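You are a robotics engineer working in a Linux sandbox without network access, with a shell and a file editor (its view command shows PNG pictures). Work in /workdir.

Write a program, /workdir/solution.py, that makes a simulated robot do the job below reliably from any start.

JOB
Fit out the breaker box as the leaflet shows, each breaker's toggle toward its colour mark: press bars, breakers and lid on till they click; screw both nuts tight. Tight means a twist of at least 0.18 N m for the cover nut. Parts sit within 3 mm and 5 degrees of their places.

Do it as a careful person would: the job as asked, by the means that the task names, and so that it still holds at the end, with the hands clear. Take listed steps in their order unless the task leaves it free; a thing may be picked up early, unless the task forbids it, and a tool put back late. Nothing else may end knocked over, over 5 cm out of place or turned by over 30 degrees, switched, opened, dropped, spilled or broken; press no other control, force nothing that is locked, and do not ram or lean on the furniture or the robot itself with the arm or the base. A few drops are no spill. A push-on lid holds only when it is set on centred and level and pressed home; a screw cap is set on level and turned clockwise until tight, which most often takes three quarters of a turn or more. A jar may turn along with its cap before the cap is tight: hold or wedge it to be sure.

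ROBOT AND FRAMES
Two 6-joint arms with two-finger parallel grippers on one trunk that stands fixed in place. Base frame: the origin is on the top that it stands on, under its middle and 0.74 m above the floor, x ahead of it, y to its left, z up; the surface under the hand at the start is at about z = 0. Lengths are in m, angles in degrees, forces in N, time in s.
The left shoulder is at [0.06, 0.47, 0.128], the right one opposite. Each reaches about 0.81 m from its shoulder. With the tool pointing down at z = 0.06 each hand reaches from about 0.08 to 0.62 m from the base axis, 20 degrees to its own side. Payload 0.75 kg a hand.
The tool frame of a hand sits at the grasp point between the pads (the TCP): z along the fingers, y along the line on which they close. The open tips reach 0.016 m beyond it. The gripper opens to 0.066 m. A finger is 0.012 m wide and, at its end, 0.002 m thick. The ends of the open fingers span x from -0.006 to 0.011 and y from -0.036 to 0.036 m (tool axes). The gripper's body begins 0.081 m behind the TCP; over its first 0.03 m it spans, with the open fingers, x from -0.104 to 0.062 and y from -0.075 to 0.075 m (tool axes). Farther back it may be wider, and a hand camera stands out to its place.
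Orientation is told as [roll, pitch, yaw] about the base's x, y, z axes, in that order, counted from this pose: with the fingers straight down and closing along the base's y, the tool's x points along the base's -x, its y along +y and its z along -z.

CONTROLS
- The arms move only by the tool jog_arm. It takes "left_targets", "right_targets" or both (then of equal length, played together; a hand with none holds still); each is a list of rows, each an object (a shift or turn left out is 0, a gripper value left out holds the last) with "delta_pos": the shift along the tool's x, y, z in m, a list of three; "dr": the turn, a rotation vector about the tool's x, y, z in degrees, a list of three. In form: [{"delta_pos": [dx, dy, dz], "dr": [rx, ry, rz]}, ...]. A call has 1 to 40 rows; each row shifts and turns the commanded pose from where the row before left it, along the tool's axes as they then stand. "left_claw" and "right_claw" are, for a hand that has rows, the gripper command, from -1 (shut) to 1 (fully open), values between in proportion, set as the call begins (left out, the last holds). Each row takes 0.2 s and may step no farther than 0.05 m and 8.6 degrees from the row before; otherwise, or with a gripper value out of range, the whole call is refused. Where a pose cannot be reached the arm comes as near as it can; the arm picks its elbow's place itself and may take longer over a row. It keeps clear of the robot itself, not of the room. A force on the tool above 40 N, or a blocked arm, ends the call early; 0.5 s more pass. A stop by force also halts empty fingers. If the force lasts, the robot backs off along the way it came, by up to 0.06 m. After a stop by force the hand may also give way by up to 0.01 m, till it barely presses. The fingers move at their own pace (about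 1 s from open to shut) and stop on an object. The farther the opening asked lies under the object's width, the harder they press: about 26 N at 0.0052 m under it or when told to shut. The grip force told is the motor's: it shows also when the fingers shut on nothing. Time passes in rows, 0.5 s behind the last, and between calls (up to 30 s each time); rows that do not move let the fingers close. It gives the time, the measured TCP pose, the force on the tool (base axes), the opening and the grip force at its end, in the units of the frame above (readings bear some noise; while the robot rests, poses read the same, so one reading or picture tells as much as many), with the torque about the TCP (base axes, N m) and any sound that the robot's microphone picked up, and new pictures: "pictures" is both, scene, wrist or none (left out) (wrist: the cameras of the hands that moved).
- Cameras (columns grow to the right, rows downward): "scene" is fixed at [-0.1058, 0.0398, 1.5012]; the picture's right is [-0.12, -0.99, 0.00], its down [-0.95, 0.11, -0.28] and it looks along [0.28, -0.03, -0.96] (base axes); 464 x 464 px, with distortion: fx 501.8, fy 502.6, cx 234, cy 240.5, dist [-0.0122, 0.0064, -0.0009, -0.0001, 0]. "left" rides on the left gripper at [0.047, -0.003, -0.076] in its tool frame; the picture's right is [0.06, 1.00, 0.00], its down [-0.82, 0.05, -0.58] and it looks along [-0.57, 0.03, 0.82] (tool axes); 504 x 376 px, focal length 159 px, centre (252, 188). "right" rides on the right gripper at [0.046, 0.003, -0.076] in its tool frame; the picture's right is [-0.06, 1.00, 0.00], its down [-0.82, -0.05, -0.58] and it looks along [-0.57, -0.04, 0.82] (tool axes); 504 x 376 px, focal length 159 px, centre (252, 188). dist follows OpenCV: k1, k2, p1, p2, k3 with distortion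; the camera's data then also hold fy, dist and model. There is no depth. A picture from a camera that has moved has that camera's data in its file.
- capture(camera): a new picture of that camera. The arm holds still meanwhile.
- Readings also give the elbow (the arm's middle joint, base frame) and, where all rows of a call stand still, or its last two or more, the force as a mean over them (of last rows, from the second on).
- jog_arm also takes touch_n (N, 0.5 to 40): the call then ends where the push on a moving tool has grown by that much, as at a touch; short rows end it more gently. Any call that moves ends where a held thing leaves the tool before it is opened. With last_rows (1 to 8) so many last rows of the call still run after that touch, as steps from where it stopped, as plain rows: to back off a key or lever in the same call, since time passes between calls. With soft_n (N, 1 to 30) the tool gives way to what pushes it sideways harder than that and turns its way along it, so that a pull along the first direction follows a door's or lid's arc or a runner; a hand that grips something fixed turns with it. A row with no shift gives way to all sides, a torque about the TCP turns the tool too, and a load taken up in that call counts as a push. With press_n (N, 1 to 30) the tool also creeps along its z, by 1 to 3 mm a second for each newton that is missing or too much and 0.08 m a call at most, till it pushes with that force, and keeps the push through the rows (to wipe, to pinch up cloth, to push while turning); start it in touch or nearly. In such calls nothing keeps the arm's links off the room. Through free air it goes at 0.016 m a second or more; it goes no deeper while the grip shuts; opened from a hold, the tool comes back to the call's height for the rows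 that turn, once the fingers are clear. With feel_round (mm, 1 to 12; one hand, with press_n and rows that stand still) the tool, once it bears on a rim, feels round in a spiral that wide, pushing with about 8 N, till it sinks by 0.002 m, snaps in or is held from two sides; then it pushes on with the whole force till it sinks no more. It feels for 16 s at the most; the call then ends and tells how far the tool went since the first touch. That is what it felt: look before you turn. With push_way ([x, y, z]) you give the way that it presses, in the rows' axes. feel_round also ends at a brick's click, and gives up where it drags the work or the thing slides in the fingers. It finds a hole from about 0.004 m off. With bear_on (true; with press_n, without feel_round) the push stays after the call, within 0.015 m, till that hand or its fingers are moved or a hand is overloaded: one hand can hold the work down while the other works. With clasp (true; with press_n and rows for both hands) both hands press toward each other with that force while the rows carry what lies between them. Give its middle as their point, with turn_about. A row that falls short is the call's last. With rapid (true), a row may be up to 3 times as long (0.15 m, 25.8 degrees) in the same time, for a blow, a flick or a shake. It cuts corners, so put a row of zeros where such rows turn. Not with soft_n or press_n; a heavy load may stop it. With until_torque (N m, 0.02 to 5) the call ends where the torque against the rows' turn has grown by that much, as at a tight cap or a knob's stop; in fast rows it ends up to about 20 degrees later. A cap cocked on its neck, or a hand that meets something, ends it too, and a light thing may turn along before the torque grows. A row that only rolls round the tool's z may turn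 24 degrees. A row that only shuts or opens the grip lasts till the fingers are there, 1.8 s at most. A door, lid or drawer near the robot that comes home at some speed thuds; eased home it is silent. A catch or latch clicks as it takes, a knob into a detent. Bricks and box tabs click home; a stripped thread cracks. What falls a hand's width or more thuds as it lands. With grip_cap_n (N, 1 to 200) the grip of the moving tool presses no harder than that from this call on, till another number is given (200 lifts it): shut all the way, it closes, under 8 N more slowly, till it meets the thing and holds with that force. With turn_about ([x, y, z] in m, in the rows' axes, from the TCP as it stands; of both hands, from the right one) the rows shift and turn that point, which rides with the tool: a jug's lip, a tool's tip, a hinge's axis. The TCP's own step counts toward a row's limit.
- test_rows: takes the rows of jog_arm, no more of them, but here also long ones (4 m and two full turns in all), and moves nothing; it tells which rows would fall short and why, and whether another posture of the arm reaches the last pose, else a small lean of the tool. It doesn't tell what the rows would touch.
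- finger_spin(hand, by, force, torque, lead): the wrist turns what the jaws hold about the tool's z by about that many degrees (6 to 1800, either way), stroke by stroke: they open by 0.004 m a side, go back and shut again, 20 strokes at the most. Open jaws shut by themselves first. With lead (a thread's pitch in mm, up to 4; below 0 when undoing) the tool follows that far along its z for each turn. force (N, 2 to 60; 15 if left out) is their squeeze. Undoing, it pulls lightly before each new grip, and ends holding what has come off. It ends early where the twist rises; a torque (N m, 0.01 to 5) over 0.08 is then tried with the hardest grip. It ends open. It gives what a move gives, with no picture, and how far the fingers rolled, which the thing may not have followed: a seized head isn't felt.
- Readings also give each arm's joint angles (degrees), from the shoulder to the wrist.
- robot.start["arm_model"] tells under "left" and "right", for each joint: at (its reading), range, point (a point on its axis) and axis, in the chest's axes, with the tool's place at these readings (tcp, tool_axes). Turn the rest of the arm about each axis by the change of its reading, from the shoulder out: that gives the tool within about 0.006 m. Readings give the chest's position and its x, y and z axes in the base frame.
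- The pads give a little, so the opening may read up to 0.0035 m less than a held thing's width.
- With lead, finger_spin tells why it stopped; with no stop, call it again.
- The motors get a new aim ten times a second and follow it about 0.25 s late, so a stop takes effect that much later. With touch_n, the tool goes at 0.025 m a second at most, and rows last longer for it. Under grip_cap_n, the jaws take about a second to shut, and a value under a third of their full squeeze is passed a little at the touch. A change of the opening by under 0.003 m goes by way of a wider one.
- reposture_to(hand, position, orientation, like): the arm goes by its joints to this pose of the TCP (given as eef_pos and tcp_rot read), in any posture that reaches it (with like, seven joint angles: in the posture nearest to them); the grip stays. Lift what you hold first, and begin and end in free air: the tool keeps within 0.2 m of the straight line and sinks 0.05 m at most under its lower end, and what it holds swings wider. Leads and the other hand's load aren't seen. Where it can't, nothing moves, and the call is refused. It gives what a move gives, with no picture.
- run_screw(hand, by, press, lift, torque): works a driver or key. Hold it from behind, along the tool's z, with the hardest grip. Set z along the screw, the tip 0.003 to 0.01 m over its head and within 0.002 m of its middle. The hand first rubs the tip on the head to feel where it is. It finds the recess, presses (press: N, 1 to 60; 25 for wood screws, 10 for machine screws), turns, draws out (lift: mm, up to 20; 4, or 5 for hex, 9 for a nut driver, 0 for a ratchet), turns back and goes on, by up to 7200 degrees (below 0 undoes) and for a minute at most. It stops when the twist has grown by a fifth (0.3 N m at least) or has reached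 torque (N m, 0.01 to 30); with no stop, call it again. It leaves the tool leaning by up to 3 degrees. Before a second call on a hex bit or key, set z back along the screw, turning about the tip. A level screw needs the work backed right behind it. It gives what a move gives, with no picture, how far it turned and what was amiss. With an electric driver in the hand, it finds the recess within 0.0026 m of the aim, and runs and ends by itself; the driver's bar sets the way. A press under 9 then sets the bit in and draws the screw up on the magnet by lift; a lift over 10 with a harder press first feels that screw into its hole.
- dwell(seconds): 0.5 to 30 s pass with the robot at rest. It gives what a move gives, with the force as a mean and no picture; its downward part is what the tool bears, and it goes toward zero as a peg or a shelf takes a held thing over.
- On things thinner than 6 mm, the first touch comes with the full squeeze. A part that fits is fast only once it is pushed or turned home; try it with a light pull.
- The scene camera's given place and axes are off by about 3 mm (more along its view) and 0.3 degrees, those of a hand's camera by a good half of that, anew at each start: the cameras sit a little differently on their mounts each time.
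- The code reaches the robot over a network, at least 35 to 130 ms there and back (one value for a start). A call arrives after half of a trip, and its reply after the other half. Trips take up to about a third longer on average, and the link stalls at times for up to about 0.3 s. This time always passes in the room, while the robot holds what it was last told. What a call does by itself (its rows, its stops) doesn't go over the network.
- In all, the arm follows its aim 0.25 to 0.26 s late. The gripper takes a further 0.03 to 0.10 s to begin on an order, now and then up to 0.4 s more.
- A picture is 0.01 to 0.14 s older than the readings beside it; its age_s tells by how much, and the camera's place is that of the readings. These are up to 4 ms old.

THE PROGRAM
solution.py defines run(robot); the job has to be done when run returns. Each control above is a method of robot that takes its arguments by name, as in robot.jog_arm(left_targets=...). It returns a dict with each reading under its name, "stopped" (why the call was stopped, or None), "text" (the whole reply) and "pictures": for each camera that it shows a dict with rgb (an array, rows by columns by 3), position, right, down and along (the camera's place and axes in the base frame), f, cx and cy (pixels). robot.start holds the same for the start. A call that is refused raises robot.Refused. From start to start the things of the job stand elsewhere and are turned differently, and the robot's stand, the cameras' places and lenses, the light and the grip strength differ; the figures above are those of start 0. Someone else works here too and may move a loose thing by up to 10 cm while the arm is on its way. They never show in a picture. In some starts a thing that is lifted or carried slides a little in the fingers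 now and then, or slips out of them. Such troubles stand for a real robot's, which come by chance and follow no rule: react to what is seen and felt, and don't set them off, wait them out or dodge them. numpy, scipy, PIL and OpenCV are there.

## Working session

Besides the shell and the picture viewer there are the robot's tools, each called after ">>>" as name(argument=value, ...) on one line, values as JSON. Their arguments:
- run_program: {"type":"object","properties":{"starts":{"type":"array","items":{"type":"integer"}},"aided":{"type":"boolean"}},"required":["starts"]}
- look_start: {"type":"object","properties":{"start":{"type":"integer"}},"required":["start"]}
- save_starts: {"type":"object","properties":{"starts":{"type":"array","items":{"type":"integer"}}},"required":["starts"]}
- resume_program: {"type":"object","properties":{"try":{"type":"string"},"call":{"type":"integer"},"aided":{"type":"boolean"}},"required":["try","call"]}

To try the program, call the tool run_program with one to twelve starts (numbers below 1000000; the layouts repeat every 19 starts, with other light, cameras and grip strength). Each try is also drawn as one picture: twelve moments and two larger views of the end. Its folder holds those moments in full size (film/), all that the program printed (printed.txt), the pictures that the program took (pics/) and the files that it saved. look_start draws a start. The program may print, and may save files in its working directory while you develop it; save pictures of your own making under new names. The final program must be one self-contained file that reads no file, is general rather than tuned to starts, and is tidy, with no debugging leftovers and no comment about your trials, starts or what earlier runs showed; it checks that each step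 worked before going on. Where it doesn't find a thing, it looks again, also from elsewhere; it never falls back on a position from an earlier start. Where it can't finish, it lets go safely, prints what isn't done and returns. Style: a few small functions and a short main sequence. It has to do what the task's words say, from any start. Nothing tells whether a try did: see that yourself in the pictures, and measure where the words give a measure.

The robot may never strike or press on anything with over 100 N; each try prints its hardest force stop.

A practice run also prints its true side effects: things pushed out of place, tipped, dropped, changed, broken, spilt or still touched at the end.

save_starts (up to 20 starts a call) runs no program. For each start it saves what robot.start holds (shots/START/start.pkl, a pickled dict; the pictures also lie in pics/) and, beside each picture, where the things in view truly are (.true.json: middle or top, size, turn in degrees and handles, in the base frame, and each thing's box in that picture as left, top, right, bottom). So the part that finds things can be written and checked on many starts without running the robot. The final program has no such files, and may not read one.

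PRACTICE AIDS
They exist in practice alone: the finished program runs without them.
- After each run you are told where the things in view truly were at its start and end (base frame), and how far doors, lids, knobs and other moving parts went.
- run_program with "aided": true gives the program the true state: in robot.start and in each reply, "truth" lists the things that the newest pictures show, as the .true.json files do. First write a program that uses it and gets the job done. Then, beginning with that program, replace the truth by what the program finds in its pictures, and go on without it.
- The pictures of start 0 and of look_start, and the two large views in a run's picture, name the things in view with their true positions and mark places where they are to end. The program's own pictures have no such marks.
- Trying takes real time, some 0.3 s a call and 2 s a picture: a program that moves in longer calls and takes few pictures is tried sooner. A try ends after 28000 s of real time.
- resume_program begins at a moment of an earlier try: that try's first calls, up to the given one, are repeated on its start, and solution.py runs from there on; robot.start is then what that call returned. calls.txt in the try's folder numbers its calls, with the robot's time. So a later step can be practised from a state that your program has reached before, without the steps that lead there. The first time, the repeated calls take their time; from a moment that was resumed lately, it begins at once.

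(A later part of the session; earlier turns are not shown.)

```bash
cd /workdir && cat src/h_job.py
```

```text
# ---------------------------------------------------------------- choosing how to move a part

Move = collections.namedtuple("Move", "cost thing arm grip start end final")


def stances(bench, thing, T, holds, taking):
    """For each arm and grip, the cost at which they take or leave the thing at T, and its pose as turned for that."""
    bodies, rise = bench.obstacles(thing), 0.035 if taking else thing.kind.shape.high[2] + 0.012
    poses, costs = [T @ turn(z=yaw) for yaw in thing.kind.turns], {}
    for arm, grip in holds:
        cost = [stance_cost(arm, P @ grip.tool, grip.taking if taking else grip.leaving, bodies, rise) for P in poses]
        if min(cost) < np.inf:
            costs[arm, grip] = min(cost) + grip.cost / 2, poses[np.argmin(cost)]
    return costs


def easiest(thing, starts, ends, final):
    moves = [Move(starts[hold][0] + ends[hold][0], thing, *hold, starts[hold][1], ends[hold][1], final)
             for hold in starts if hold in ends]
    return min(moves, key=lambda move: move.cost, default=Move(np.inf, thing, *[None] * 5))


def by_way_of(bench, thing, rest, holds, ends):
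    """Like ends, but for leaving the thing at a free spot from which it is taken on to one of those ends."""
    costs = {}
    for spot in bench.free_spots(thing, rest):
        there = stances(bench, thing, spot, holds, True)
        onward = 1.5 + easiest(thing, there, ends, False).cost
        costs.update({hold: (cost + onward, T) for hold, (cost, T) in there.items() if cost + onward < costs.get(hold, [np.inf])[0]})
    return costs


def plan(bench, kind, goal):
    """The easiest move that takes a part to its goal, or else to a free spot from which the rest is easier."""
    things = [thing for thing in bench.loose(kind) if bench.at_box(thing.pose, 0.0)] or bench.loose(kind)
    if not things:
        raise Mishap(f"no {kind.name} is to be seen")
    holds = list(itertools.product(bench.arms, kind.grips))
    ends = stances(bench, things[0], goal, holds, False)
    starts = {thing: stances(bench, thing, thing.pose, holds, True) for thing in things}
    moves = [easiest(thing, starts[thing], ends, True) for thing in starts if thing.pose[2, 2] > 0.8]
    if not any(move.cost < 4 + ends[move.arm, move.grip][0] < 9 for move in moves if move.arm):
        thing = max(starts, key=lambda thing: len(starts[thing]))
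        rests = [HERE]
        if thing.pose[2, 2] <= 0.8 and kind.fallen is not None:
            rests.append(max(either_way(kind, kind.fallen), key=lambda T: T[2, :3] @ thing.pose[2, :3]))
        for rest in rests:
            ends = by_way_of(bench, thing, rest, dict.fromkeys([*starts[thing], *ends] if len(rests) == 1 else holds), ends)
            moves.append(easiest(thing, starts[thing], ends, False))
    best = min(moves, key=lambda move: move.cost)
    if best.cost == np.inf:
        raise Mishap(f"there is no way to take the {kind.name} to its place")
    return best


# ---------------------------------------------------------------- taking a part and letting it go

SEATED = 2.4 * MM  # a thing that is no higher over its aim has got there


def rise(arm, *heights):
    arm.follow([arm.within_reach(raised(arm.tool(), height * MM), 0.597) for height in heights])


def refit(bench, view, thing, prior):
    """Find a thing where it is expected; it is taken to lie flat unless the picture clearly says otherwise."""
    shape, others = thing.kind.shape, bench.bodies(thing)
    fit = best_fit(view, shape, [thing.pose], prior, others)
    if fit.pose[2, 2] > 0.995:
        level = shift(*fit.pose[:3, 3]) @ turn(z=heading(fit.pose))
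        flat = Fit(view, [(shape, HERE)], level, spread(1.5, (0.4, 0.4, 2)), others, FINE)
        fit = flat if flat.score > fit.score - 0.04 else fit
    if fit.score > 0.2 and hue_error(view, shape, fit.pose, others) < 0.25:
        thing.pose = fit.pose
        return fit.score
    return 0.0


def inspect(bench, arm, thing):
    """Look closely at a thing and its neighbours before reaching in between them."""
    view = arm.look()
    score = refit(bench, view, thing, spread(4, 4))
    if not score:
        raise Mishap(f"the {thing.kind.name} is not where it was")
    for T in either_way(thing.kind, thing.pose)[1:]:
        if best_fit(view, thing.kind.shape, [T], spread(1, 1), bench.bodies(thing)).score > score + 0.02:
            thing.pose = T
            return False
    for other in bench.things:
        if other is not thing and not other.step and apart(other.pose, thing.pose)[0] < 0.07:
            refit(bench, view, other, spread(3, 3))
    return True


def check_hold(bench, arm, view, margin):
    """See how the thing lies in the hand now; gives how far it has slid. A new hold must fit better by margin."""
    others, axes = bench.bodies(arm.load), np.kron(np.eye(2), arm.tool()[:3, :3])
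    same, near, far = (
        Fit(view, [(arm.load.kind.shape, HERE)], arm.load.pose, axes @ spread((slide, 0.6, slide), (0.6, tilt, 0.6)) @ axes.T, others, passes)
        for slide, tilt, passes in ((0.05, 0.1, FINE), (2.5, 3.0, FINE), (8.0, 2.0, COARSE_TO_FINE)))
    before, fit = arm.hold, far if far.score > near.score + 0.05 else near
    if fit.score > max(0.22, same.score + margin):
        arm.hold = inv(arm.tool()) @ fit.pose
    return np.linalg.norm(place(arm.hold @ inv(before), PAD) - PAD)


def pick_up(bench, move):
    """Take the thing; False if a close look shows that the move has to be planned anew."""
    arm, thing, grip = move.arm, move.thing, move.grip
    thing.pose, others = move.start, bench.obstacles(thing)
    overs = [arm.within_reach(raised(thing.pose @ grip.tool, height)) for height in (0.05, 0.07, 0.09)]
    bench.go(arm, max(overs, key=lambda T: clearance(place(T, grip.taking), others, 0.012)), grip.opening)
    if not inspect(bench, arm, thing):
        return False
    if clearance(place(thing.pose @ grip.tool, grip.taking), [body for body in bench.bodies(thing) if body[0] is not BOARD]) < 0:
        return False
    for height in (arm.tool()[2, 3] - (thing.pose @ grip.tool)[2, 3], 0.022):
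        over = arm.within_reach(raised(thing.pose @ grip.tool, height), 0.597)
        arm.move(over, 0.012)
    arm.settle(over, 1.2 * MM, 2)
    if not refit(bench, arm.look(), thing, spread(1.5, 1.5)):
        raise Mishap(f"the {thing.kind.name} is not where it was")
    T = thing.pose @ grip.tool
    arm.follow(line(arm.tool(), raised(T, 0.015), 0.004, 3) + line(raised(T, 0.015), raised(T, 0.004), 0.006, 3))
    arm.move(T, 0.003)
    arm.grip(0)
    aside = step_between(inv(grip.tool), inv(arm.tool()) @ thing.pose) * [1, 0, 1, 0, 1, 0]
    thing.home = thing.pose
    arm.load, arm.hold, arm.width = thing, nudged(inv(grip.tool), aside), grip.width
    rise(arm, 0, 3, 7, 11, 16, 25, 37, 50)
    if check_hold(bench, arm, arm.look(), -0.05) > 7 * MM:
        raise Mishap(f"the {thing.kind.name} has slid in the fingers")
    return True


def let_go(arm, gap):
    thing, arm.load = arm.load, None
    thing.pose = arm.tool() @ arm.hold
    arm.grip(gap)
    rise(arm, 3, 8, 15, 25, 40)


def sink(bench, arm, aim, latches=False):
    """Lower the thing in short stages till it clicks or comes to a stand; gives its height over the aim."""
    def height():
        return (arm.tool() @ arm.hold)[2, 3] - aim[2, 3]

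    def snapped():
        return latches and "snap" in bench.clicks(since)

    since = len(bench.sounds)
    while True:
        lower = max(height() - 7 * MM, -MM)
        T = arm.carrying(raised(aim, lower))
        arm.follow(line(arm.tool(), T, 0.0015, 3), 1, touching=True)
        if height() > lower + 3 * MM and not snapped():
            arm.follow([T] * 2, 1, pushes=[3, 4], touching=True)
        for pushes in ([5, 9, 12], [15, 18]):
            if latches and height() < SEATED and not snapped():
                arm.follow([T] * len(pushes), 1, pushes=pushes, touching=True)
        if snapped() and height() < 12 * MM:
            return 0.0
        if height() < SEATED or height() > lower + 3 * MM:
            return max(height(), SEATED * latches)


def set_down(bench, arm, spot):
    bench.go(arm, arm.carrying(raised(spot, 0.035)))
    arm.move(arm.carrying(raised(spot, 0.013)), 0.008)
    sink(bench, arm, raised(spot, -2 * MM))
    arm.relax()
    let_go(arm, arm.width + 0.01)


# ---------------------------------------------------------------- putting a part in and making it fast

# Where to feel for an opening, one try after the other: x and y in mm, yaw in degrees.
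PECKS = [(0, 0, 0), (0, 0, 0), (0.9, 0, 0), (-0.9, 0, 0), (0, 0.9, 0), (0, -0.9, 0), (0.5, 0.5, 0.4), (-0.5, -0.5, -0.4),
         (1.4, -1, 0), (-1.4, 1, 0), (1.4, 1, -0.3), (-1.4, -1, 0.3), (0, -1.8, 0), (0, 1.8, 0)]


def take_aim(bench, arm, margin):
    """Sight the box, and see whether the thing has slid in the fingers."""
    view = arm.look()
    bench.sight_box(arm, view)
    check_hold(bench, arm, view, margin)


def feel_in(bench, arm, step, goal):
    """Set the thing into its place; where it is held up, lift it a little and try beside."""
    height = step.rim
    for count, (x, y, yaw) in enumerate(PECKS):
        aim = shift(x * MM, y * MM + step.aside) @ goal @ turn(z=yaw)
        over = arm.carrying(raised(aim, height + 0.0035))
        arm.move(over, 0.004)
        arm.settle(over, 0.8 * MM if step.aside else 0.5 * MM, 4)
        height = sink(bench, arm, aim, step.kind.button is not None)
        if height < SEATED or (height < step.rim / 2 and count > 1 and not step.lane):
            return
        arm.relax()
        arm.move(arm.carrying(raised(aim, height + 0.007)), 0.004)
        if count % 3 == 0:
            take_aim(bench, arm, 0.07)
        height = min(height, step.rim)
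    raise Mishap(f"the {step.kind.name} does not go in")


def insert(bench, arm, step, goal):
    """Put the thing in; one that clicks is let go under pressure, so that the fingers do not pry it out again."""
    thing, lane = arm.load, shift(y=step.lane) @ goal
    over = raised(lane, step.kind.shape.high[2] + 0.012)
    bench.go(arm, arm.carrying(over))
    take_aim(bench, arm, 0.045)
    arm.settle(arm.carrying(raised(over, -0.004)), MM, 3)
    arm.move(arm.carrying(raised(lane, step.rim + 0.009)), 0.007)
    take_aim(bench, arm, 0.12)
    feel_in(bench, arm, step, goal)
    if not step.kind.button:
        arm.relax()
    thing.step = step
    try:
        let_go(arm, arm.width + 5 * MM)
    finally:
        thing.pose = goal


def put_in(bench, step):
    """Fetch a part, by way of a free spot if need be, and put it in."""
    goal = bench.box @ step.seat
    for _ in range(5):
        move = plan(bench, step.kind, goal)
        if move.final and move.thing.kind is COVER:  # it will hide the box, so the arm learns that place beforehand
            bench.go(move.arm, raised(move.end @ move.grip.tool, 0.05), FULL_GAP)
            bench.sight_box(move.arm, move.arm.look())
        if pick_up(bench, move):
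            if move.final:
                return insert(bench, move.arm, step, move.end)
            set_down(bench, move.arm, move.end)
    raise Mishap(f"the {step.kind.name} cannot be taken as it has to be")


def look_at_seat(bench, arm, thing, play=0.0, within=3 * MM):
    """The pose at which a thing is seen in its place, or up to play below; one that is elsewhere counts as loose."""
    step, thing.step, seat = thing.step, None, raised(thing.pose, -play / 2)
    for _ in range(3):
        view = arm.look()
        if thing.kind is not COVER:
            bench.sight_box(arm, view)
        fit = best_fit(view, thing.kind.shape, [seat], spread((2, 2, 2 + play / 4 / MM), 1.5), bench.bodies(thing))
        error = np.abs(step_between(seat, fit.pose))
        if fit.score > 0.2 and (error < np.r_[within, within, 2.5 * MM + play / 2, np.radians([5] * 3)]).all():
            thing.step = step
            return fit.pose
        bench.go(arm, arm.within_reach(raised(arm.tool(), 0.01) @ turn(z=-40 * np.sign(arm.q[5])) @ shift(-0.01)))
    thing.pose = fit.pose
    raise Mishap(f"the {thing.kind.name} does not sit in its place")


def press(bench, thing, harder):
    """Press a part down with the shut fingertips, with growing force till it clicks; gives the clicks."""
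    point, bodies = place(thing.pose, MM * np.array(thing.kind.button)), bench.obstacles(thing)
    ways = [(arm, shift(*point) @ turn(x=lean) @ turn(z=yaw) @ DOWN @ shift(*-TIP))
            for arm in bench.arms for yaw in (0, 180) for lean in range(-30, 31, 6)]
    costs = [stance_cost(arm, T, hand_points(0), bodies, 0.03) + (arm is not bench.busy) + 20 * abs(T[1, 2]) for arm, T in ways]
    if min(costs) == np.inf:
        return []
    arm, T = ways[np.argmin(costs)]
    bench.go(arm, raised(T, 0.028), FULL_GAP / 2)
    bench.sight_box(arm, arm.look())
    arm.move(raised(T, 0.018), 0.004, gap=0)
    arm.settle(raised(T, 0.014), 1.2 * MM, 3)
    arm.move(raised(T, 0.007), 0.004)
    since = len(bench.sounds)
    for push in (3, 6 + harder) if thing.step.lane else (12, 18 + harder):
        if "snap" not in bench.clicks(since):
            arm.nod(T[2, 3], push)
    arm.nod(T[2, 3] + 0.012)
    arm.move(raised(T, 0.028), 0.008)
    return bench.clicks(since)


def make_fast(bench, thing):
    """While a latch is open, press the parts that have one: first those nearest to the last work or the last pop."""
    def nearest(to):
        return sorted((other for other in bench.things if other.step and other.kind.button),
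                      key=lambda other: apart(other.pose, to.pose)[0] * (1 if other.step.lane else 5))

    presses = 0
    for harder in (0, 4, 8):
        suspects = nearest(thing)
        if suspects[0] is thing and bench.clicks(0)[-1:] == ["snap"]:
            suspects.append(suspects.pop(0))
        while suspects and bench.open_latches() > 0 and presses < 50:
            suspect, presses = suspects.pop(0), presses + 1
            if "pop" in press(bench, suspect, harder):
                suspects = list(dict.fromkeys(nearest(suspect)[:3] + suspects))
    if bench.open_latches() > 0:
        if thing.kind.button:
            bench.go(bench.busy, bench.busy.within_reach(raised(thing.pose, thing.kind.shape.high[2] + 0.05) @ DOWN), FULL_GAP)
            look_at_seat(bench, bench.busy, thing, within=1.4 * MM)
        print(f"Not done: a latch near the {thing.kind.name} has not been heard to take.")
        bench.miscount += bench.open_latches()


STROKE, NUT_GAP = 310, 0.04


def twist(arm, T, angle, step, torque):
    """One clockwise stroke on a nut from T on, and back with the fingers open; True if the nut withstood the torque."""
    arm.settle(T, 1.2 * MM, 2, 1.5)
    for _ in range(3):
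        if arm.tool()[2, 3] > T[2, 3] + 1.5 * MM:
            arm.move(T, 0.003)
    arm.grip(0)
    stopped = abs(arm.gap - 0.023) < 0.003 and arm.roll(angle, step, touching=True, until_torque=torque)
    if abs(arm.gap - 0.023) >= 0.003:
        raise Mishap("the fingers have no hold on the nut")
    arm.grip(NUT_GAP)
    arm.roll(-STROKE / 2 - np.degrees(arm.q[5]), 23)
    return bool(stopped) and "torque" in stopped


def screw_down(bench, nut):
    """Turn a nut till it withstands a twist well above the one asked for; False if a latch lets go before that."""
    arm = min(bench.arms, key=lambda arm: arm.stretch(nut.pose))
    T = shift(*nut.pose[:3, 3] + (25 * MM - NUT_RUN) * UP) @ DOWN
    T = T @ turn(z=-STROKE / 2 - np.degrees(arm.joints(T)[5]))
    bench.go(arm, raised(T, 0.03), FULL_GAP)
    T = shift(*look_at_seat(bench, arm, nut, NUT_RUN)[:2, 3] - nut.pose[:2, 3]) @ T
    bench.go(arm, raised(T, 0.022), NUT_GAP)
    arm.settle(raised(T, 0.017), 0.7 * MM, 3)
    arm.move(T, 0.005)
    for _ in range(16):
        tight = twist(arm, T @ shift(-MM), STROKE, 23, 0.15) and twist(arm, T @ shift(-3 * MM), 60, 4, 0.27)
        if tight or bench.open_latches() > 0:
            break
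    else:
        raise Mishap("the nut does not get tight")
    arm.move(raised(T, 0.03), 0.008)
    arm.grip(FULL_GAP)
    if tight and look_at_seat(bench, arm, nut, NUT_RUN)[2, 3] > nut.pose[2, 3] - NUT_RUN / 2:
        raise Mishap("the nut is stuck above the cover")
    return tight


def fit_part(bench, step):
    """Put a part in, unless it is in already, and make it fast."""
    if not any(thing.step is step for thing in bench.things):
        put_in(bench, step)
    thing = next(thing for thing in bench.things if thing.step is step)
    if step.kind is NUT:
        while not screw_down(bench, thing):
            make_fast(bench, thing)
        thing.pose = raised(bench.box @ step.seat, -NUT_RUN)
    elif not step.kind.button:
        bench.busy.grip(FULL_GAP)
        look_at_seat(bench, bench.busy, thing)
    make_fast(bench, thing)


# ---------------------------------------------------------------- the job

def get_clear(bench):
    """Put down what is still held and take the hand away; gives the point where it was."""
    arm = bench.busy or bench.arms[0]
    point, thing = arm.tool()[:3, 3], arm.load
    if thing and arm.holds():
        set_down(bench, arm, thing.home)
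    else:
        if thing:
            bench.things.remove(thing)
            bench.spilt |= bench.at_box(arm.tool(), 0.06)
        arm.load = None
        arm.grip(arm.gap + 0.006)
        rise(arm, 3, 8, 15, 25, 40, 60)
    return point


def do_step(bench, step):
    for attempt in range(6):
        try:
            if attempt:
                bench.take_stock(get_clear(bench))
            return fit_part(bench, step)
        except Mishap as mishap:
            print(f"Mishap: {mishap}.")
    raise Mishap(f"the {step.kind.name} could not be fitted")


def run(robot):
    bench, steps = Bench(robot), list(STEPS)
    try:
        bench.find_box()
        for arm in bench.arms:
            bench.calibrate(arm)
        bench.take_stock()
        while steps:
            do_step(bench, steps[0])
            steps.pop(0)
    except (Mishap, robot.Refused) as mishap:
        print(f"Stopped: {mishap}. Not done: {', '.join(step.kind.name for step in steps)}.")
        with contextlib.suppress(Mishap, robot.Refused):
            get_clear(bench)
    with contextlib.suppress(Mishap, robot.Refused):
        bench.park()
```

```bash
cd /workdir && cat src/e_arm.py src/f_plan.py
```

```text
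# ---------------------------------------------------------------- an arm that learns its own errors

# What is learnt: joint offsets, joint slack, sag of shoulder and elbow, camera mount, place of the base.
OFFSETS, SLACK, SAG, MOUNT, BASE = slice(0, 6), slice(6, 12), slice(12, 14), slice(14, 20), slice(20, 23)
DOUBT = np.r_[np.radians([2, 1.5, 2, 3, 3, 3, .05, .06, .12, .1, .12, .15, .5, .5]),
              [1.3 * MM] * 3, np.radians([.25] * 3), 7 * MM, 7 * MM, 1 * MM]
SLIDING = np.r_[np.radians(0.03), np.zeros(19), MM, MM, 0.3 * MM]  # how the errors change as the box slides by 1 mm
FINGER = MM * np.array([(11, 0, 14), (0.5, 0, 14), (11, 2.5, 14), (0.5, 2.5, 14), (-21, 7, -62), (-21, 24, -62),
                        (20, 5, -42), (20, 22, -42)])
KNUCKLE = MM * np.array([(x, y, z) for x, z in ((21, -42), (28, -47), (29, -62), (20, -80), (-16, -80), (-16, -62))
                         for y in (7, 25)])
FULL_GAP = 0.066
GIVE = np.radians([0.1, 0.2, 0.1, 0.6, 0.6, 0.6])  # how far each joint yields to 1 N m


class Mishap(Exception):
    """Something did not go as it should."""


class Arm:
    """Poses are true tool poses in the frame in which the box is known."""

    def __init__(self, robot, name, sounds):
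        start = robot.start
        self.robot, self.name, self.sounds = robot, name, sounds
        self.load, self.hold, self.width = None, None, 0.0  # the thing held, its pose in the tool's frame, its width
        self.shoulder = np.add(start["arm_model"][name]["point"][1], start["chest position"])
        self.side = np.sign(self.shoulder[1])
        self.errors, self.doubt = np.zeros(len(DOUBT)), np.diag(DOUBT ** 2)
        self.play = np.zeros(6)  # how far each joint's command lies beyond its reading in free air
        self.strain = np.zeros(6)  # and how much farther while the tool pushes
        self.mount = shift(46.5 * MM, -2.9 * MM * self.side, -75.4 * MM) @ turn(-35.1, 0, 90 - 3.45 * self.side)
        self.read(start)

    def read(self, reply):
        self.reply, self.gap = reply, reply[self.name + "_finger_gap"]
        self.sounds.append(reply.get("heard") or "")
        read = shift(*reply[self.name + "_eef_pos"]) @ turn(*reply[self.name + "_tcp_rot"]) @ DOWN
        self.q = joints_for(self.shoulder, read)

    # -- calibration

    @staticmethod
    def joint_errors(q, errors):
        levers = np.array([0.6 * np.sin(q[1] + 0.2) + 0.4 * np.cos(q[1] + q[2]), np.cos(q[1] + q[2])]) - 0.8
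        return errors[OFFSETS] + errors[SLACK] + np.r_[0, errors[SAG] * levers, 0, 0, 0]

    def tool(self, errors=None):
        errors = self.errors if errors is None else errors
        return chain(self.shoulder + errors[BASE], self.q + self.joint_errors(self.q, errors))[-1]

    def camera(self, errors=None):
        errors = self.errors if errors is None else errors
        return self.tool(errors) @ nudged(self.mount, errors[MOUNT])

    def joints(self, T):
        """The readings at which the tool truly is at T."""
        q = joints_for(self.shoulder + self.errors[BASE], T)
        return q - self.joint_errors(q - self.errors[OFFSETS], self.errors)

    def look(self):
        reply = self.robot.capture(camera=self.name)
        self.sounds.append(reply.get("heard") or "")
        return self.aim(View(reply["pictures"][self.name]))

    def aim(self, view):
        """Give a picture the camera's pose and blank out the fingers."""
        view.pose, view.hidden = self.camera(), np.zeros_like(view.hidden)
        for side, piece in itertools.product((-1, 1), (FINGER, KNUCKLE)):
            uv, _ = view.project(place(self.tool(), (piece + [0, self.gap / 2, 0]) * [1, side, 1]))
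            cv2.fillConvexPoly(view.hidden, cv2.convexHull(uv.clip(-3000, 3000).round().astype(np.int32)), 1)
        view.hidden = cv2.dilate(view.hidden, np.ones((7, 7)))
        return view

    def sight_rates(self, origin):
        """How a fixed frame seems to move, in this camera's picture, for each error of the arm."""
        camera = self.camera()
        return np.array([step_between(origin, camera @ inv(self.camera(self.errors + d)) @ origin)
                         for d in np.eye(len(DOUBT)) * 1e-5]).T / 1e-5

    def learn(self, rates, step, cov):
        """Kalman update from the posterior (step, cov) of a fit whose prior came from these rates."""
        prior = rates @ self.doubt @ rates.T
        gain = self.doubt @ rates.T @ np.linalg.inv(prior)
        self.errors = self.errors + gain @ step
        self.doubt = self.doubt - gain @ (prior - cov) @ gain.T

    def forget_slack(self, moved):
        kept = np.ones(len(DOUBT))
        kept[SLACK] = np.exp(-np.degrees(np.abs(moved).max()) / 25)
        self.errors = self.errors * kept
        self.doubt = self.doubt * np.outer(kept, kept) + np.diag((1 - kept ** 2) * DOUBT ** 2)

    # -- motion

    def play_limits(self, q):
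        """The play at which each joint starts to move backward, and forward, against its friction."""
        radius = np.hypot(*chain(np.zeros(3), q)[4][:2, 3])
        return (np.radians([-0.15, 0.35 - 4.9 * radius, -0.5, -0.15, -0.3, -0.2]),
                np.radians([0.15, 0.15, 0.5, 0.15, 0.25, 0.2]))

    def jog(self, commands, touching=False, gap=None, **options):
        """Send commanded poses as rows and keep track of the play; only a touching move may be stopped."""
        before, rows = self.q, [inv(A) @ B for A, B in zip([self.command()] + commands, commands)]
        if gap is not None:
            options[self.name + "_claw"] = float(np.clip(2 * gap / FULL_GAP - 1, -1, 1))
        options[self.name + "_targets"] = [
            {"delta_pos": D[:3, 3].round(7).tolist(),
             "dr": Rotation.from_matrix(D[:3, :3]).as_rotvec(degrees=True).round(5).tolist()} for D in rows]
        self.read(self.robot.jog_arm(**options))
        stopped, beyond = self.reply["stopped"], joints_for(self.shoulder, commands[-1]) - self.q
        self.play = np.clip(beyond, *self.play_limits(self.q)) * (not stopped)
        self.strain = (beyond - self.play) * (touching and not stopped)
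        self.forget_slack(self.q - before)
        if self.load and not self.holds():
            raise Mishap(f"the {self.load.kind.name} is no longer held as it was")
        if stopped and not touching:
            raise Mishap(stopped)
        return stopped

    def command(self):
        return chain(self.shoulder, self.q + self.play + self.strain)[-1]

    def commands_along(self, poses, pushes):
        """Commanded poses that take the tool through these poses while it pushes down with these forces."""
        q, play, commands = self.q, self.play, []
        for T, push in zip(poses, pushes):
            goal = self.joints(T)
            backward, forward = self.play_limits(goal)
            share = np.clip(np.abs(goal - q) / np.radians(0.1), 0, 1)
            q, play = goal, play + share * (np.where(goal > q, forward, backward) - play)
            commands.append(chain(self.shoulder, q + play - push * GIVE * jacobian(self.shoulder, q)[2])[-1])
        return commands

    def follow(self, poses, rest=0, pushes=0.0, **options):
        commands = []
        for command in self.commands_along(poses, np.ones(len(poses)) * pushes):
            commands += line(commands[-1] if commands else self.command(), command, 0.048, 8.4)
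        commands += commands[-1:] * rest
        while len(commands) > 40:
            self.jog(commands[:36], **options)
            commands = line(self.command(), commands[36], 0.048, 8.4) + commands[37:]
        return self.jog(commands, **options)

    def move(self, T, step=0.03, **options):
        return self.follow(line(self.tool(), T, step, 7), **options)

    def settle(self, T, within=0.5 * MM, tries=6, tilt=0.6):
        """Creep up on T until the readings say that the tool is there, or a little below."""
        tolerance = np.r_[within, within, 2 * MM, np.radians([tilt] * 3)]
        for _ in range(tries):
            short = T[2, 3] - self.tool()[2, 3]
            aim = raised(T, -short) if 0 < short < 4 * MM else T
            error = step_between(self.tool(), aim) / tolerance
            if np.abs(error).max() < 1:
                return True
            rates = jacobian(self.shoulder, self.q) / tolerance[:, None]
            steps = np.linalg.solve(rates.T @ rates + np.eye(6) / np.radians(0.3) ** 2, rates.T @ error)
            self.follow([nudged(self.tool(), rates @ steps * tolerance)] if np.abs(error).max() < 3 else [aim])
        return False

    def relax(self):
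        """Stop pushing, without leaving the place."""
        self.jog(line(self.command(), chain(self.shoulder, self.q + self.play / 2)[-1], 0.02, 4))

    def nod(self, height, push=0.0):
        """Push down at a height, or without a push rise to it, by the shoulder alone: that drags nothing sideways."""
        lever, q = jacobian(self.shoulder, self.q)[2, 1], self.q + self.play + self.strain
        q[1] = self.q[1] + (height - self.tool()[2, 3]) / lever + self.play_limits(self.q)[push > 0][1] - push * GIVE[1] * lever
        commands = line(self.command(), chain(self.shoulder, q)[-1], 0.003 if push else 0.008, 3)
        self.jog(commands + commands[-1:], touching=push > 0)

    def roll(self, angle, step, **options):
        """Turn the wrist alone; positive is clockwise from above."""
        turns = np.linspace(0, angle, int(abs(angle) / step) + 2)[1:]
        return self.jog([self.command() @ turn(z=a) for a in turns], **options)

    def grip(self, gap):
        self.jog([self.command()] * 3, touching=True, gap=gap)

    def holds(self):
        return min(-5 * MM, -0.15 * self.width) < self.gap + MM - self.width < 3.5 * MM and self.gap > 2 * MM

    def carrying(self, T):
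        """The tool's pose at which the thing held is at T."""
        return T @ inv(self.hold)

    def crossing(self, A, B):
        """A way from A to B round the shoulder, on which the wrist rolls the way that its range allows."""
        ends = []
        for P in (A, B):
            (x, y, z), q = P[:3, 3] - self.shoulder, np.degrees(self.joints(P))
            lean = unit(np.cross(-UP, P[:3, 2])) * np.arccos(np.clip(-P[2, 2], -1, 1))
            yaw = heading(nudged(P, np.r_[0, 0, 0, -lean]) @ inv(DOWN))
            ends.append(np.r_[np.hypot(x, y), np.arctan2(y, x), z, lean, yaw + 360 * np.round((q[0] - q[5] - yaw) / 360)])
        change = ends[1] - ends[0]
        length = np.linalg.norm(change[:3] * [1, (ends[0][0] + ends[1][0]) / 2, 1])
        count = int(max(length / 0.03, np.hypot(np.degrees(np.linalg.norm(change[3:6])), change[6]) / 7)) + 1
        return [nudged(turn(z=yaw) @ DOWN, np.r_[self.shoulder + [r * np.cos(a), r * np.sin(a), z], lean])
                for r, a, z, *lean, yaw in np.linspace(*ends, count + 1)]

    def stretch(self, T):
        return np.linalg.norm(T[:3, 3] - HAND * T[:3, 2] - self.shoulder)

    def within_reach(self, T, limit=0.59):
        """T, leant away from the shoulder as far as it takes to reach it."""
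        axis = unit(np.cross(T[:3, 2], T[:3, 3] - self.shoulder))
        for _ in range(45):
            if self.stretch(T) <= limit:
                break
            T = nudged(T, np.r_[0, 0, 0, np.radians(1) * axis])
        return T


def line(A, B, step, angle):
    """Poses from A (left out) to B, no farther apart than step and angle."""
    distance, turned = apart(A, B)
    count = int(max(distance / step, turned / angle)) + 1
    return [nudged(A, step_between(A, B) * (k + 1) / count) for k in range(count)]


# ---------------------------------------------------------------- room for the hand

def cloud(x, y, z, spacing):
    """Points on the faces of a cuboid given by ranges in mm."""
    axes = [np.linspace(a, b, int(np.ceil((b - a) / spacing)) + 1) for a, b in (x, y, z)]
    grid = np.stack(np.meshgrid(*axes), -1).reshape(-1, 3)
    return MM * grid[((grid == grid.min(0)) | (grid == grid.max(0))).any(1)]


FINGER_POINTS = np.concatenate([cloud((-1 - 20 * k, 10 + 13 * k), (5 * k, 2.5 + 20 * k), (16 - 66 * k,) * 2, 6 + 10 * k)
                                for k in (0, 0.06, 0.12, 0.2, 0.3, 0.42, 0.55, 0.7, 0.85, 1, 1.2)])
HAND_POINTS = np.concatenate([cloud((-22, 26), (-75, 75), (-100, -81), 15), cloud((-104, -30), (-24, 24), (-135, -98), 15),
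                              cloud((36, 62), (-12, 12), (-90, -70), 12), cloud((-25, 28), (-32, 32), (-230, -100), 25)])
ELBOW_POINTS = 0.05 * np.r_[np.eye(3), -np.eye(3)]


def hand_points(*gaps):
    fingers = np.concatenate([FINGER_POINTS + [0, gap / 2, 0] for gap in gaps])
    return np.concatenate([fingers, fingers * [1, -1, 1], HAND_POINTS])


def arm_points(arm, T, points):
    """The tool's points and the elbow, with the tool at T."""
    return np.r_[place(T, points), chain(arm.shoulder, arm.joints(T))[2][:3, 3] + ELBOW_POINTS]


def clearance(points, bodies, enough=0.02):
    """How near the points come to one of the bodies."""
    least, middle = enough, points.mean(0)
    radius = np.linalg.norm(points - middle, axis=1).max() + enough
    for shape, T in bodies:
        back = inv(T)
        centre = place(back, middle)
        if np.linalg.norm(centre - np.clip(centre, shape.low, shape.high)) < radius:
            local = place(back, points)
            local = local[np.all((local > shape.low - enough) & (local < shape.high + enough), 1)]
            if len(local):
                least = min(least, np.maximum.reduceat(local @ shape.normals.T - shape.offsets, shape.firsts, 1).min())
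    return least


def awkwardness(arm, T):
    """0 for a pose that is easy for the arm, infinite for one out of reach."""
    stretch = arm.stretch(T)
    if stretch > 0.595 or T[2, 2] > -0.55:
        return np.inf
    q = arm.joints(T)
    if (q < JOINT_RANGE[0] + 0.1).any() or (q > JOINT_RANGE[1] - 0.1).any() or q[4] < 0.3 or abs(q[3]) > 1.6:
        return np.inf
    return (max(0.0, stretch - 0.55) / 0.03) ** 2 + (max(0.0, abs(q[5]) - 2.4) / 0.4) ** 2


def stance_cost(arm, T, points, bodies, rise):
    """The cost of standing at T among the bodies, and of rising from there."""
    cost = awkwardness(arm, T)
    if cost < np.inf:
        cost += 0.3 * awkwardness(arm, raised(T, rise))
    if cost < np.inf:
        room = clearance(arm_points(arm, T, points), bodies)
        cost += np.inf if room < 0.5 * MM else (4 * MM / room) ** 2 + (np.degrees(np.arccos(-0.999999 * T[2, 2])) / 35) ** 2
    return cost


# ---------------------------------------------------------------- kinds of parts, and the leaflet's steps

PAD = MM * np.array([4.5, 0.0, 11.0])  # between the pads, just behind the fingertips, in the tool's frame
TIP = MM * np.array([4.5, 0.0, 16.0])  # the end of the shut fingers


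class Grip:
    """The tool's pose in a part's frame; sizes in mm, low being the height of the lowest fingertip."""

    def __init__(self, low, yaw, lean, aside, width, spare, cost, frame):
        height = low + 5 * np.cos(np.radians(lean)) + 5.5 * abs(np.sin(np.radians(lean)))
        self.tool = frame @ turn(z=yaw) @ shift(aside * MM, 0, height * MM) @ turn(y=lean) @ DOWN @ shift(*-PAD)
        self.width, self.opening = width * MM, min(FULL_GAP, (width + 2 * spare) * MM)
        self.cost = cost + 0.1 * abs(aside)
        self.taking, self.leaving = hand_points(self.opening, self.width), hand_points(self.width + 5 * MM, self.width)


LEANS = (*range(-50, 51, 5), -105, -90, -75, -60, 60, 75, 90, 105)


def grips(low, width, spare, yaws=(90,), asides=(0,), cost=0.0, leans=LEANS, frame=HERE):
    return [Grip(low, *way, width, spare, cost, frame) for way in itertools.product(yaws, leans, asides)]


class Kind:
    """turns are the yaws that leave a part the same; fallen tips it on its side; button is where it is pressed (mm)."""

    def __init__(self, name, shape, holds, turns=(0, 180), fallen=None, button=None):
        self.name, self.shape, self.turns, self.fallen, self.button = name, shape, turns, fallen, button
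        self.points = cloud(*np.c_[shape.low, shape.high] / MM, 15)
        self.grips = [g for g in holds if clearance(place(g.tool, hand_points(g.opening)), [(shape, np.eye(4))]) > 3 * MM]


BAR_GRIPS = grips(10.5, 12, 6) + grips(10.5, 12, 2.7, cost=3.0) + grips(4, 56, 5, (0,), (-3, 0, 3), 2.0)
BREAKER_GRIPS = grips(48, 45, 8, (90, -90), (-2, 0, 2)) + [
    grip for x, side in itertools.product((-36, 36), (-90, 90))  # by one end, for a breaker that lies hemmed in
    for grip in grips(-2, 44, 7, (0, 180), cost=4.0, leans=(-20, 0, 20), frame=shift(x * MM, 0, 22 * MM) @ turn(x=side))]
BARS = [Kind(name + " bar", bar_shape(*colours), BAR_GRIPS, fallen=turn(y=90), button=(0, 0, 23.4))
        for name, *colours in (("earth", (30, 80, 28), (80, 135, 70)), ("neutral", (32, 52, 105), (65, 100, 165)))]
BREAKERS = {colour: Kind(name + " breaker", breaker_shape(colour), BREAKER_GRIPS, (0,), turn(x=90), (6, 0, 65.5))
            for name, colour in (("yellow", YELLOW), ("red", RED), ("blue", BLUE))}
MAIN = Kind("main block", breaker_shape(WHITE, (-9.1, 9.1)), BREAKER_GRIPS, (0,), turn(x=90), (6, 0, 65.5))
COMB = Kind("comb", comb_shape(), grips(13, 6, 6))
COVER = Kind("cover", cover_shape(), grips(61, 52.4, 7))
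NUT = Kind("nut", nut_shape(), grips(4, 25, 8), range(0, 360, 30), turn(x=90))
LID = Kind("lid", lid_shape(), grips(10.5, 12, 6), button=(0, 0, 22.6))
KINDS = [COVER, COMB, *BREAKERS.values(), MAIN, LID, *BARS, NUT]  # the plainest first
LOOK_ALIKES = [BARS, list(BREAKERS.values())]
NUT_RUN = 6.5 * MM  # from where a nut comes to rest on its stud down to the cover


class Step:
    """A part's seat in the box and the height over it at which the part first meets the box, in mm.

    To spare its neighbour, a part on the rail comes down in a lane beside its seat and is set on a little aside."""

    def __init__(self, kind, seat, rim, lane=0.0, aside=0.0):
        self.kind, self.seat = kind, shift(*MM * np.array(seat))
        self.rim, self.lane, self.aside = rim * MM, lane * MM, aside * MM


STEPS = [Step(BARS[0], (-68, 50, 4), 5), Step(BARS[1], (-68, -50, 4), 5),
         Step(MAIN, (0, 3.5 * PITCH, RAIL_SEAT), 4.6, -3, -1.4),
         *(Step(BREAKERS[mark], (0, (2 - k) * PITCH, RAIL_SEAT), 4.6, -3, -1.4) for k, mark in enumerate(MARKS[:-1])),
         Step(BREAKERS[MARKS[-1]], (0, -4 * PITCH, RAIL_SEAT), 21.8, -3),
         Step(COMB, (40, 0, RAIL_SEAT + 33.6), 10),
         Step(COVER, (0, 0, COVER_SEAT), 18.4),
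         *(Step(NUT, (0, y, COVER_SEAT + 57.6 + NUT_RUN / MM), 8.4) for y in (STUD_Y, -STUD_Y)),
         Step(LID, (0, 0, COVER_SEAT + 65.4), 7.2)]


class Thing:
    """A part that has been found; home is where it was last taken from, step where it has been put in."""

    def __init__(self, kind, T):
        self.kind, self.pose, self.home, self.step = kind, T, T, None

    def overlaps(self, kind, T):
        """Whether a part of that kind at T would be in the same room as this one."""
        middle = (kind.shape.low + kind.shape.high) / 2
        core = place(inv(self.pose) @ T, middle + np.concatenate([share * (kind.points - middle) for share in (0.2, 0.6)]))
        return np.all((core > self.kind.shape.low) & (core < self.kind.shape.high), 1).mean() > 0.15
```

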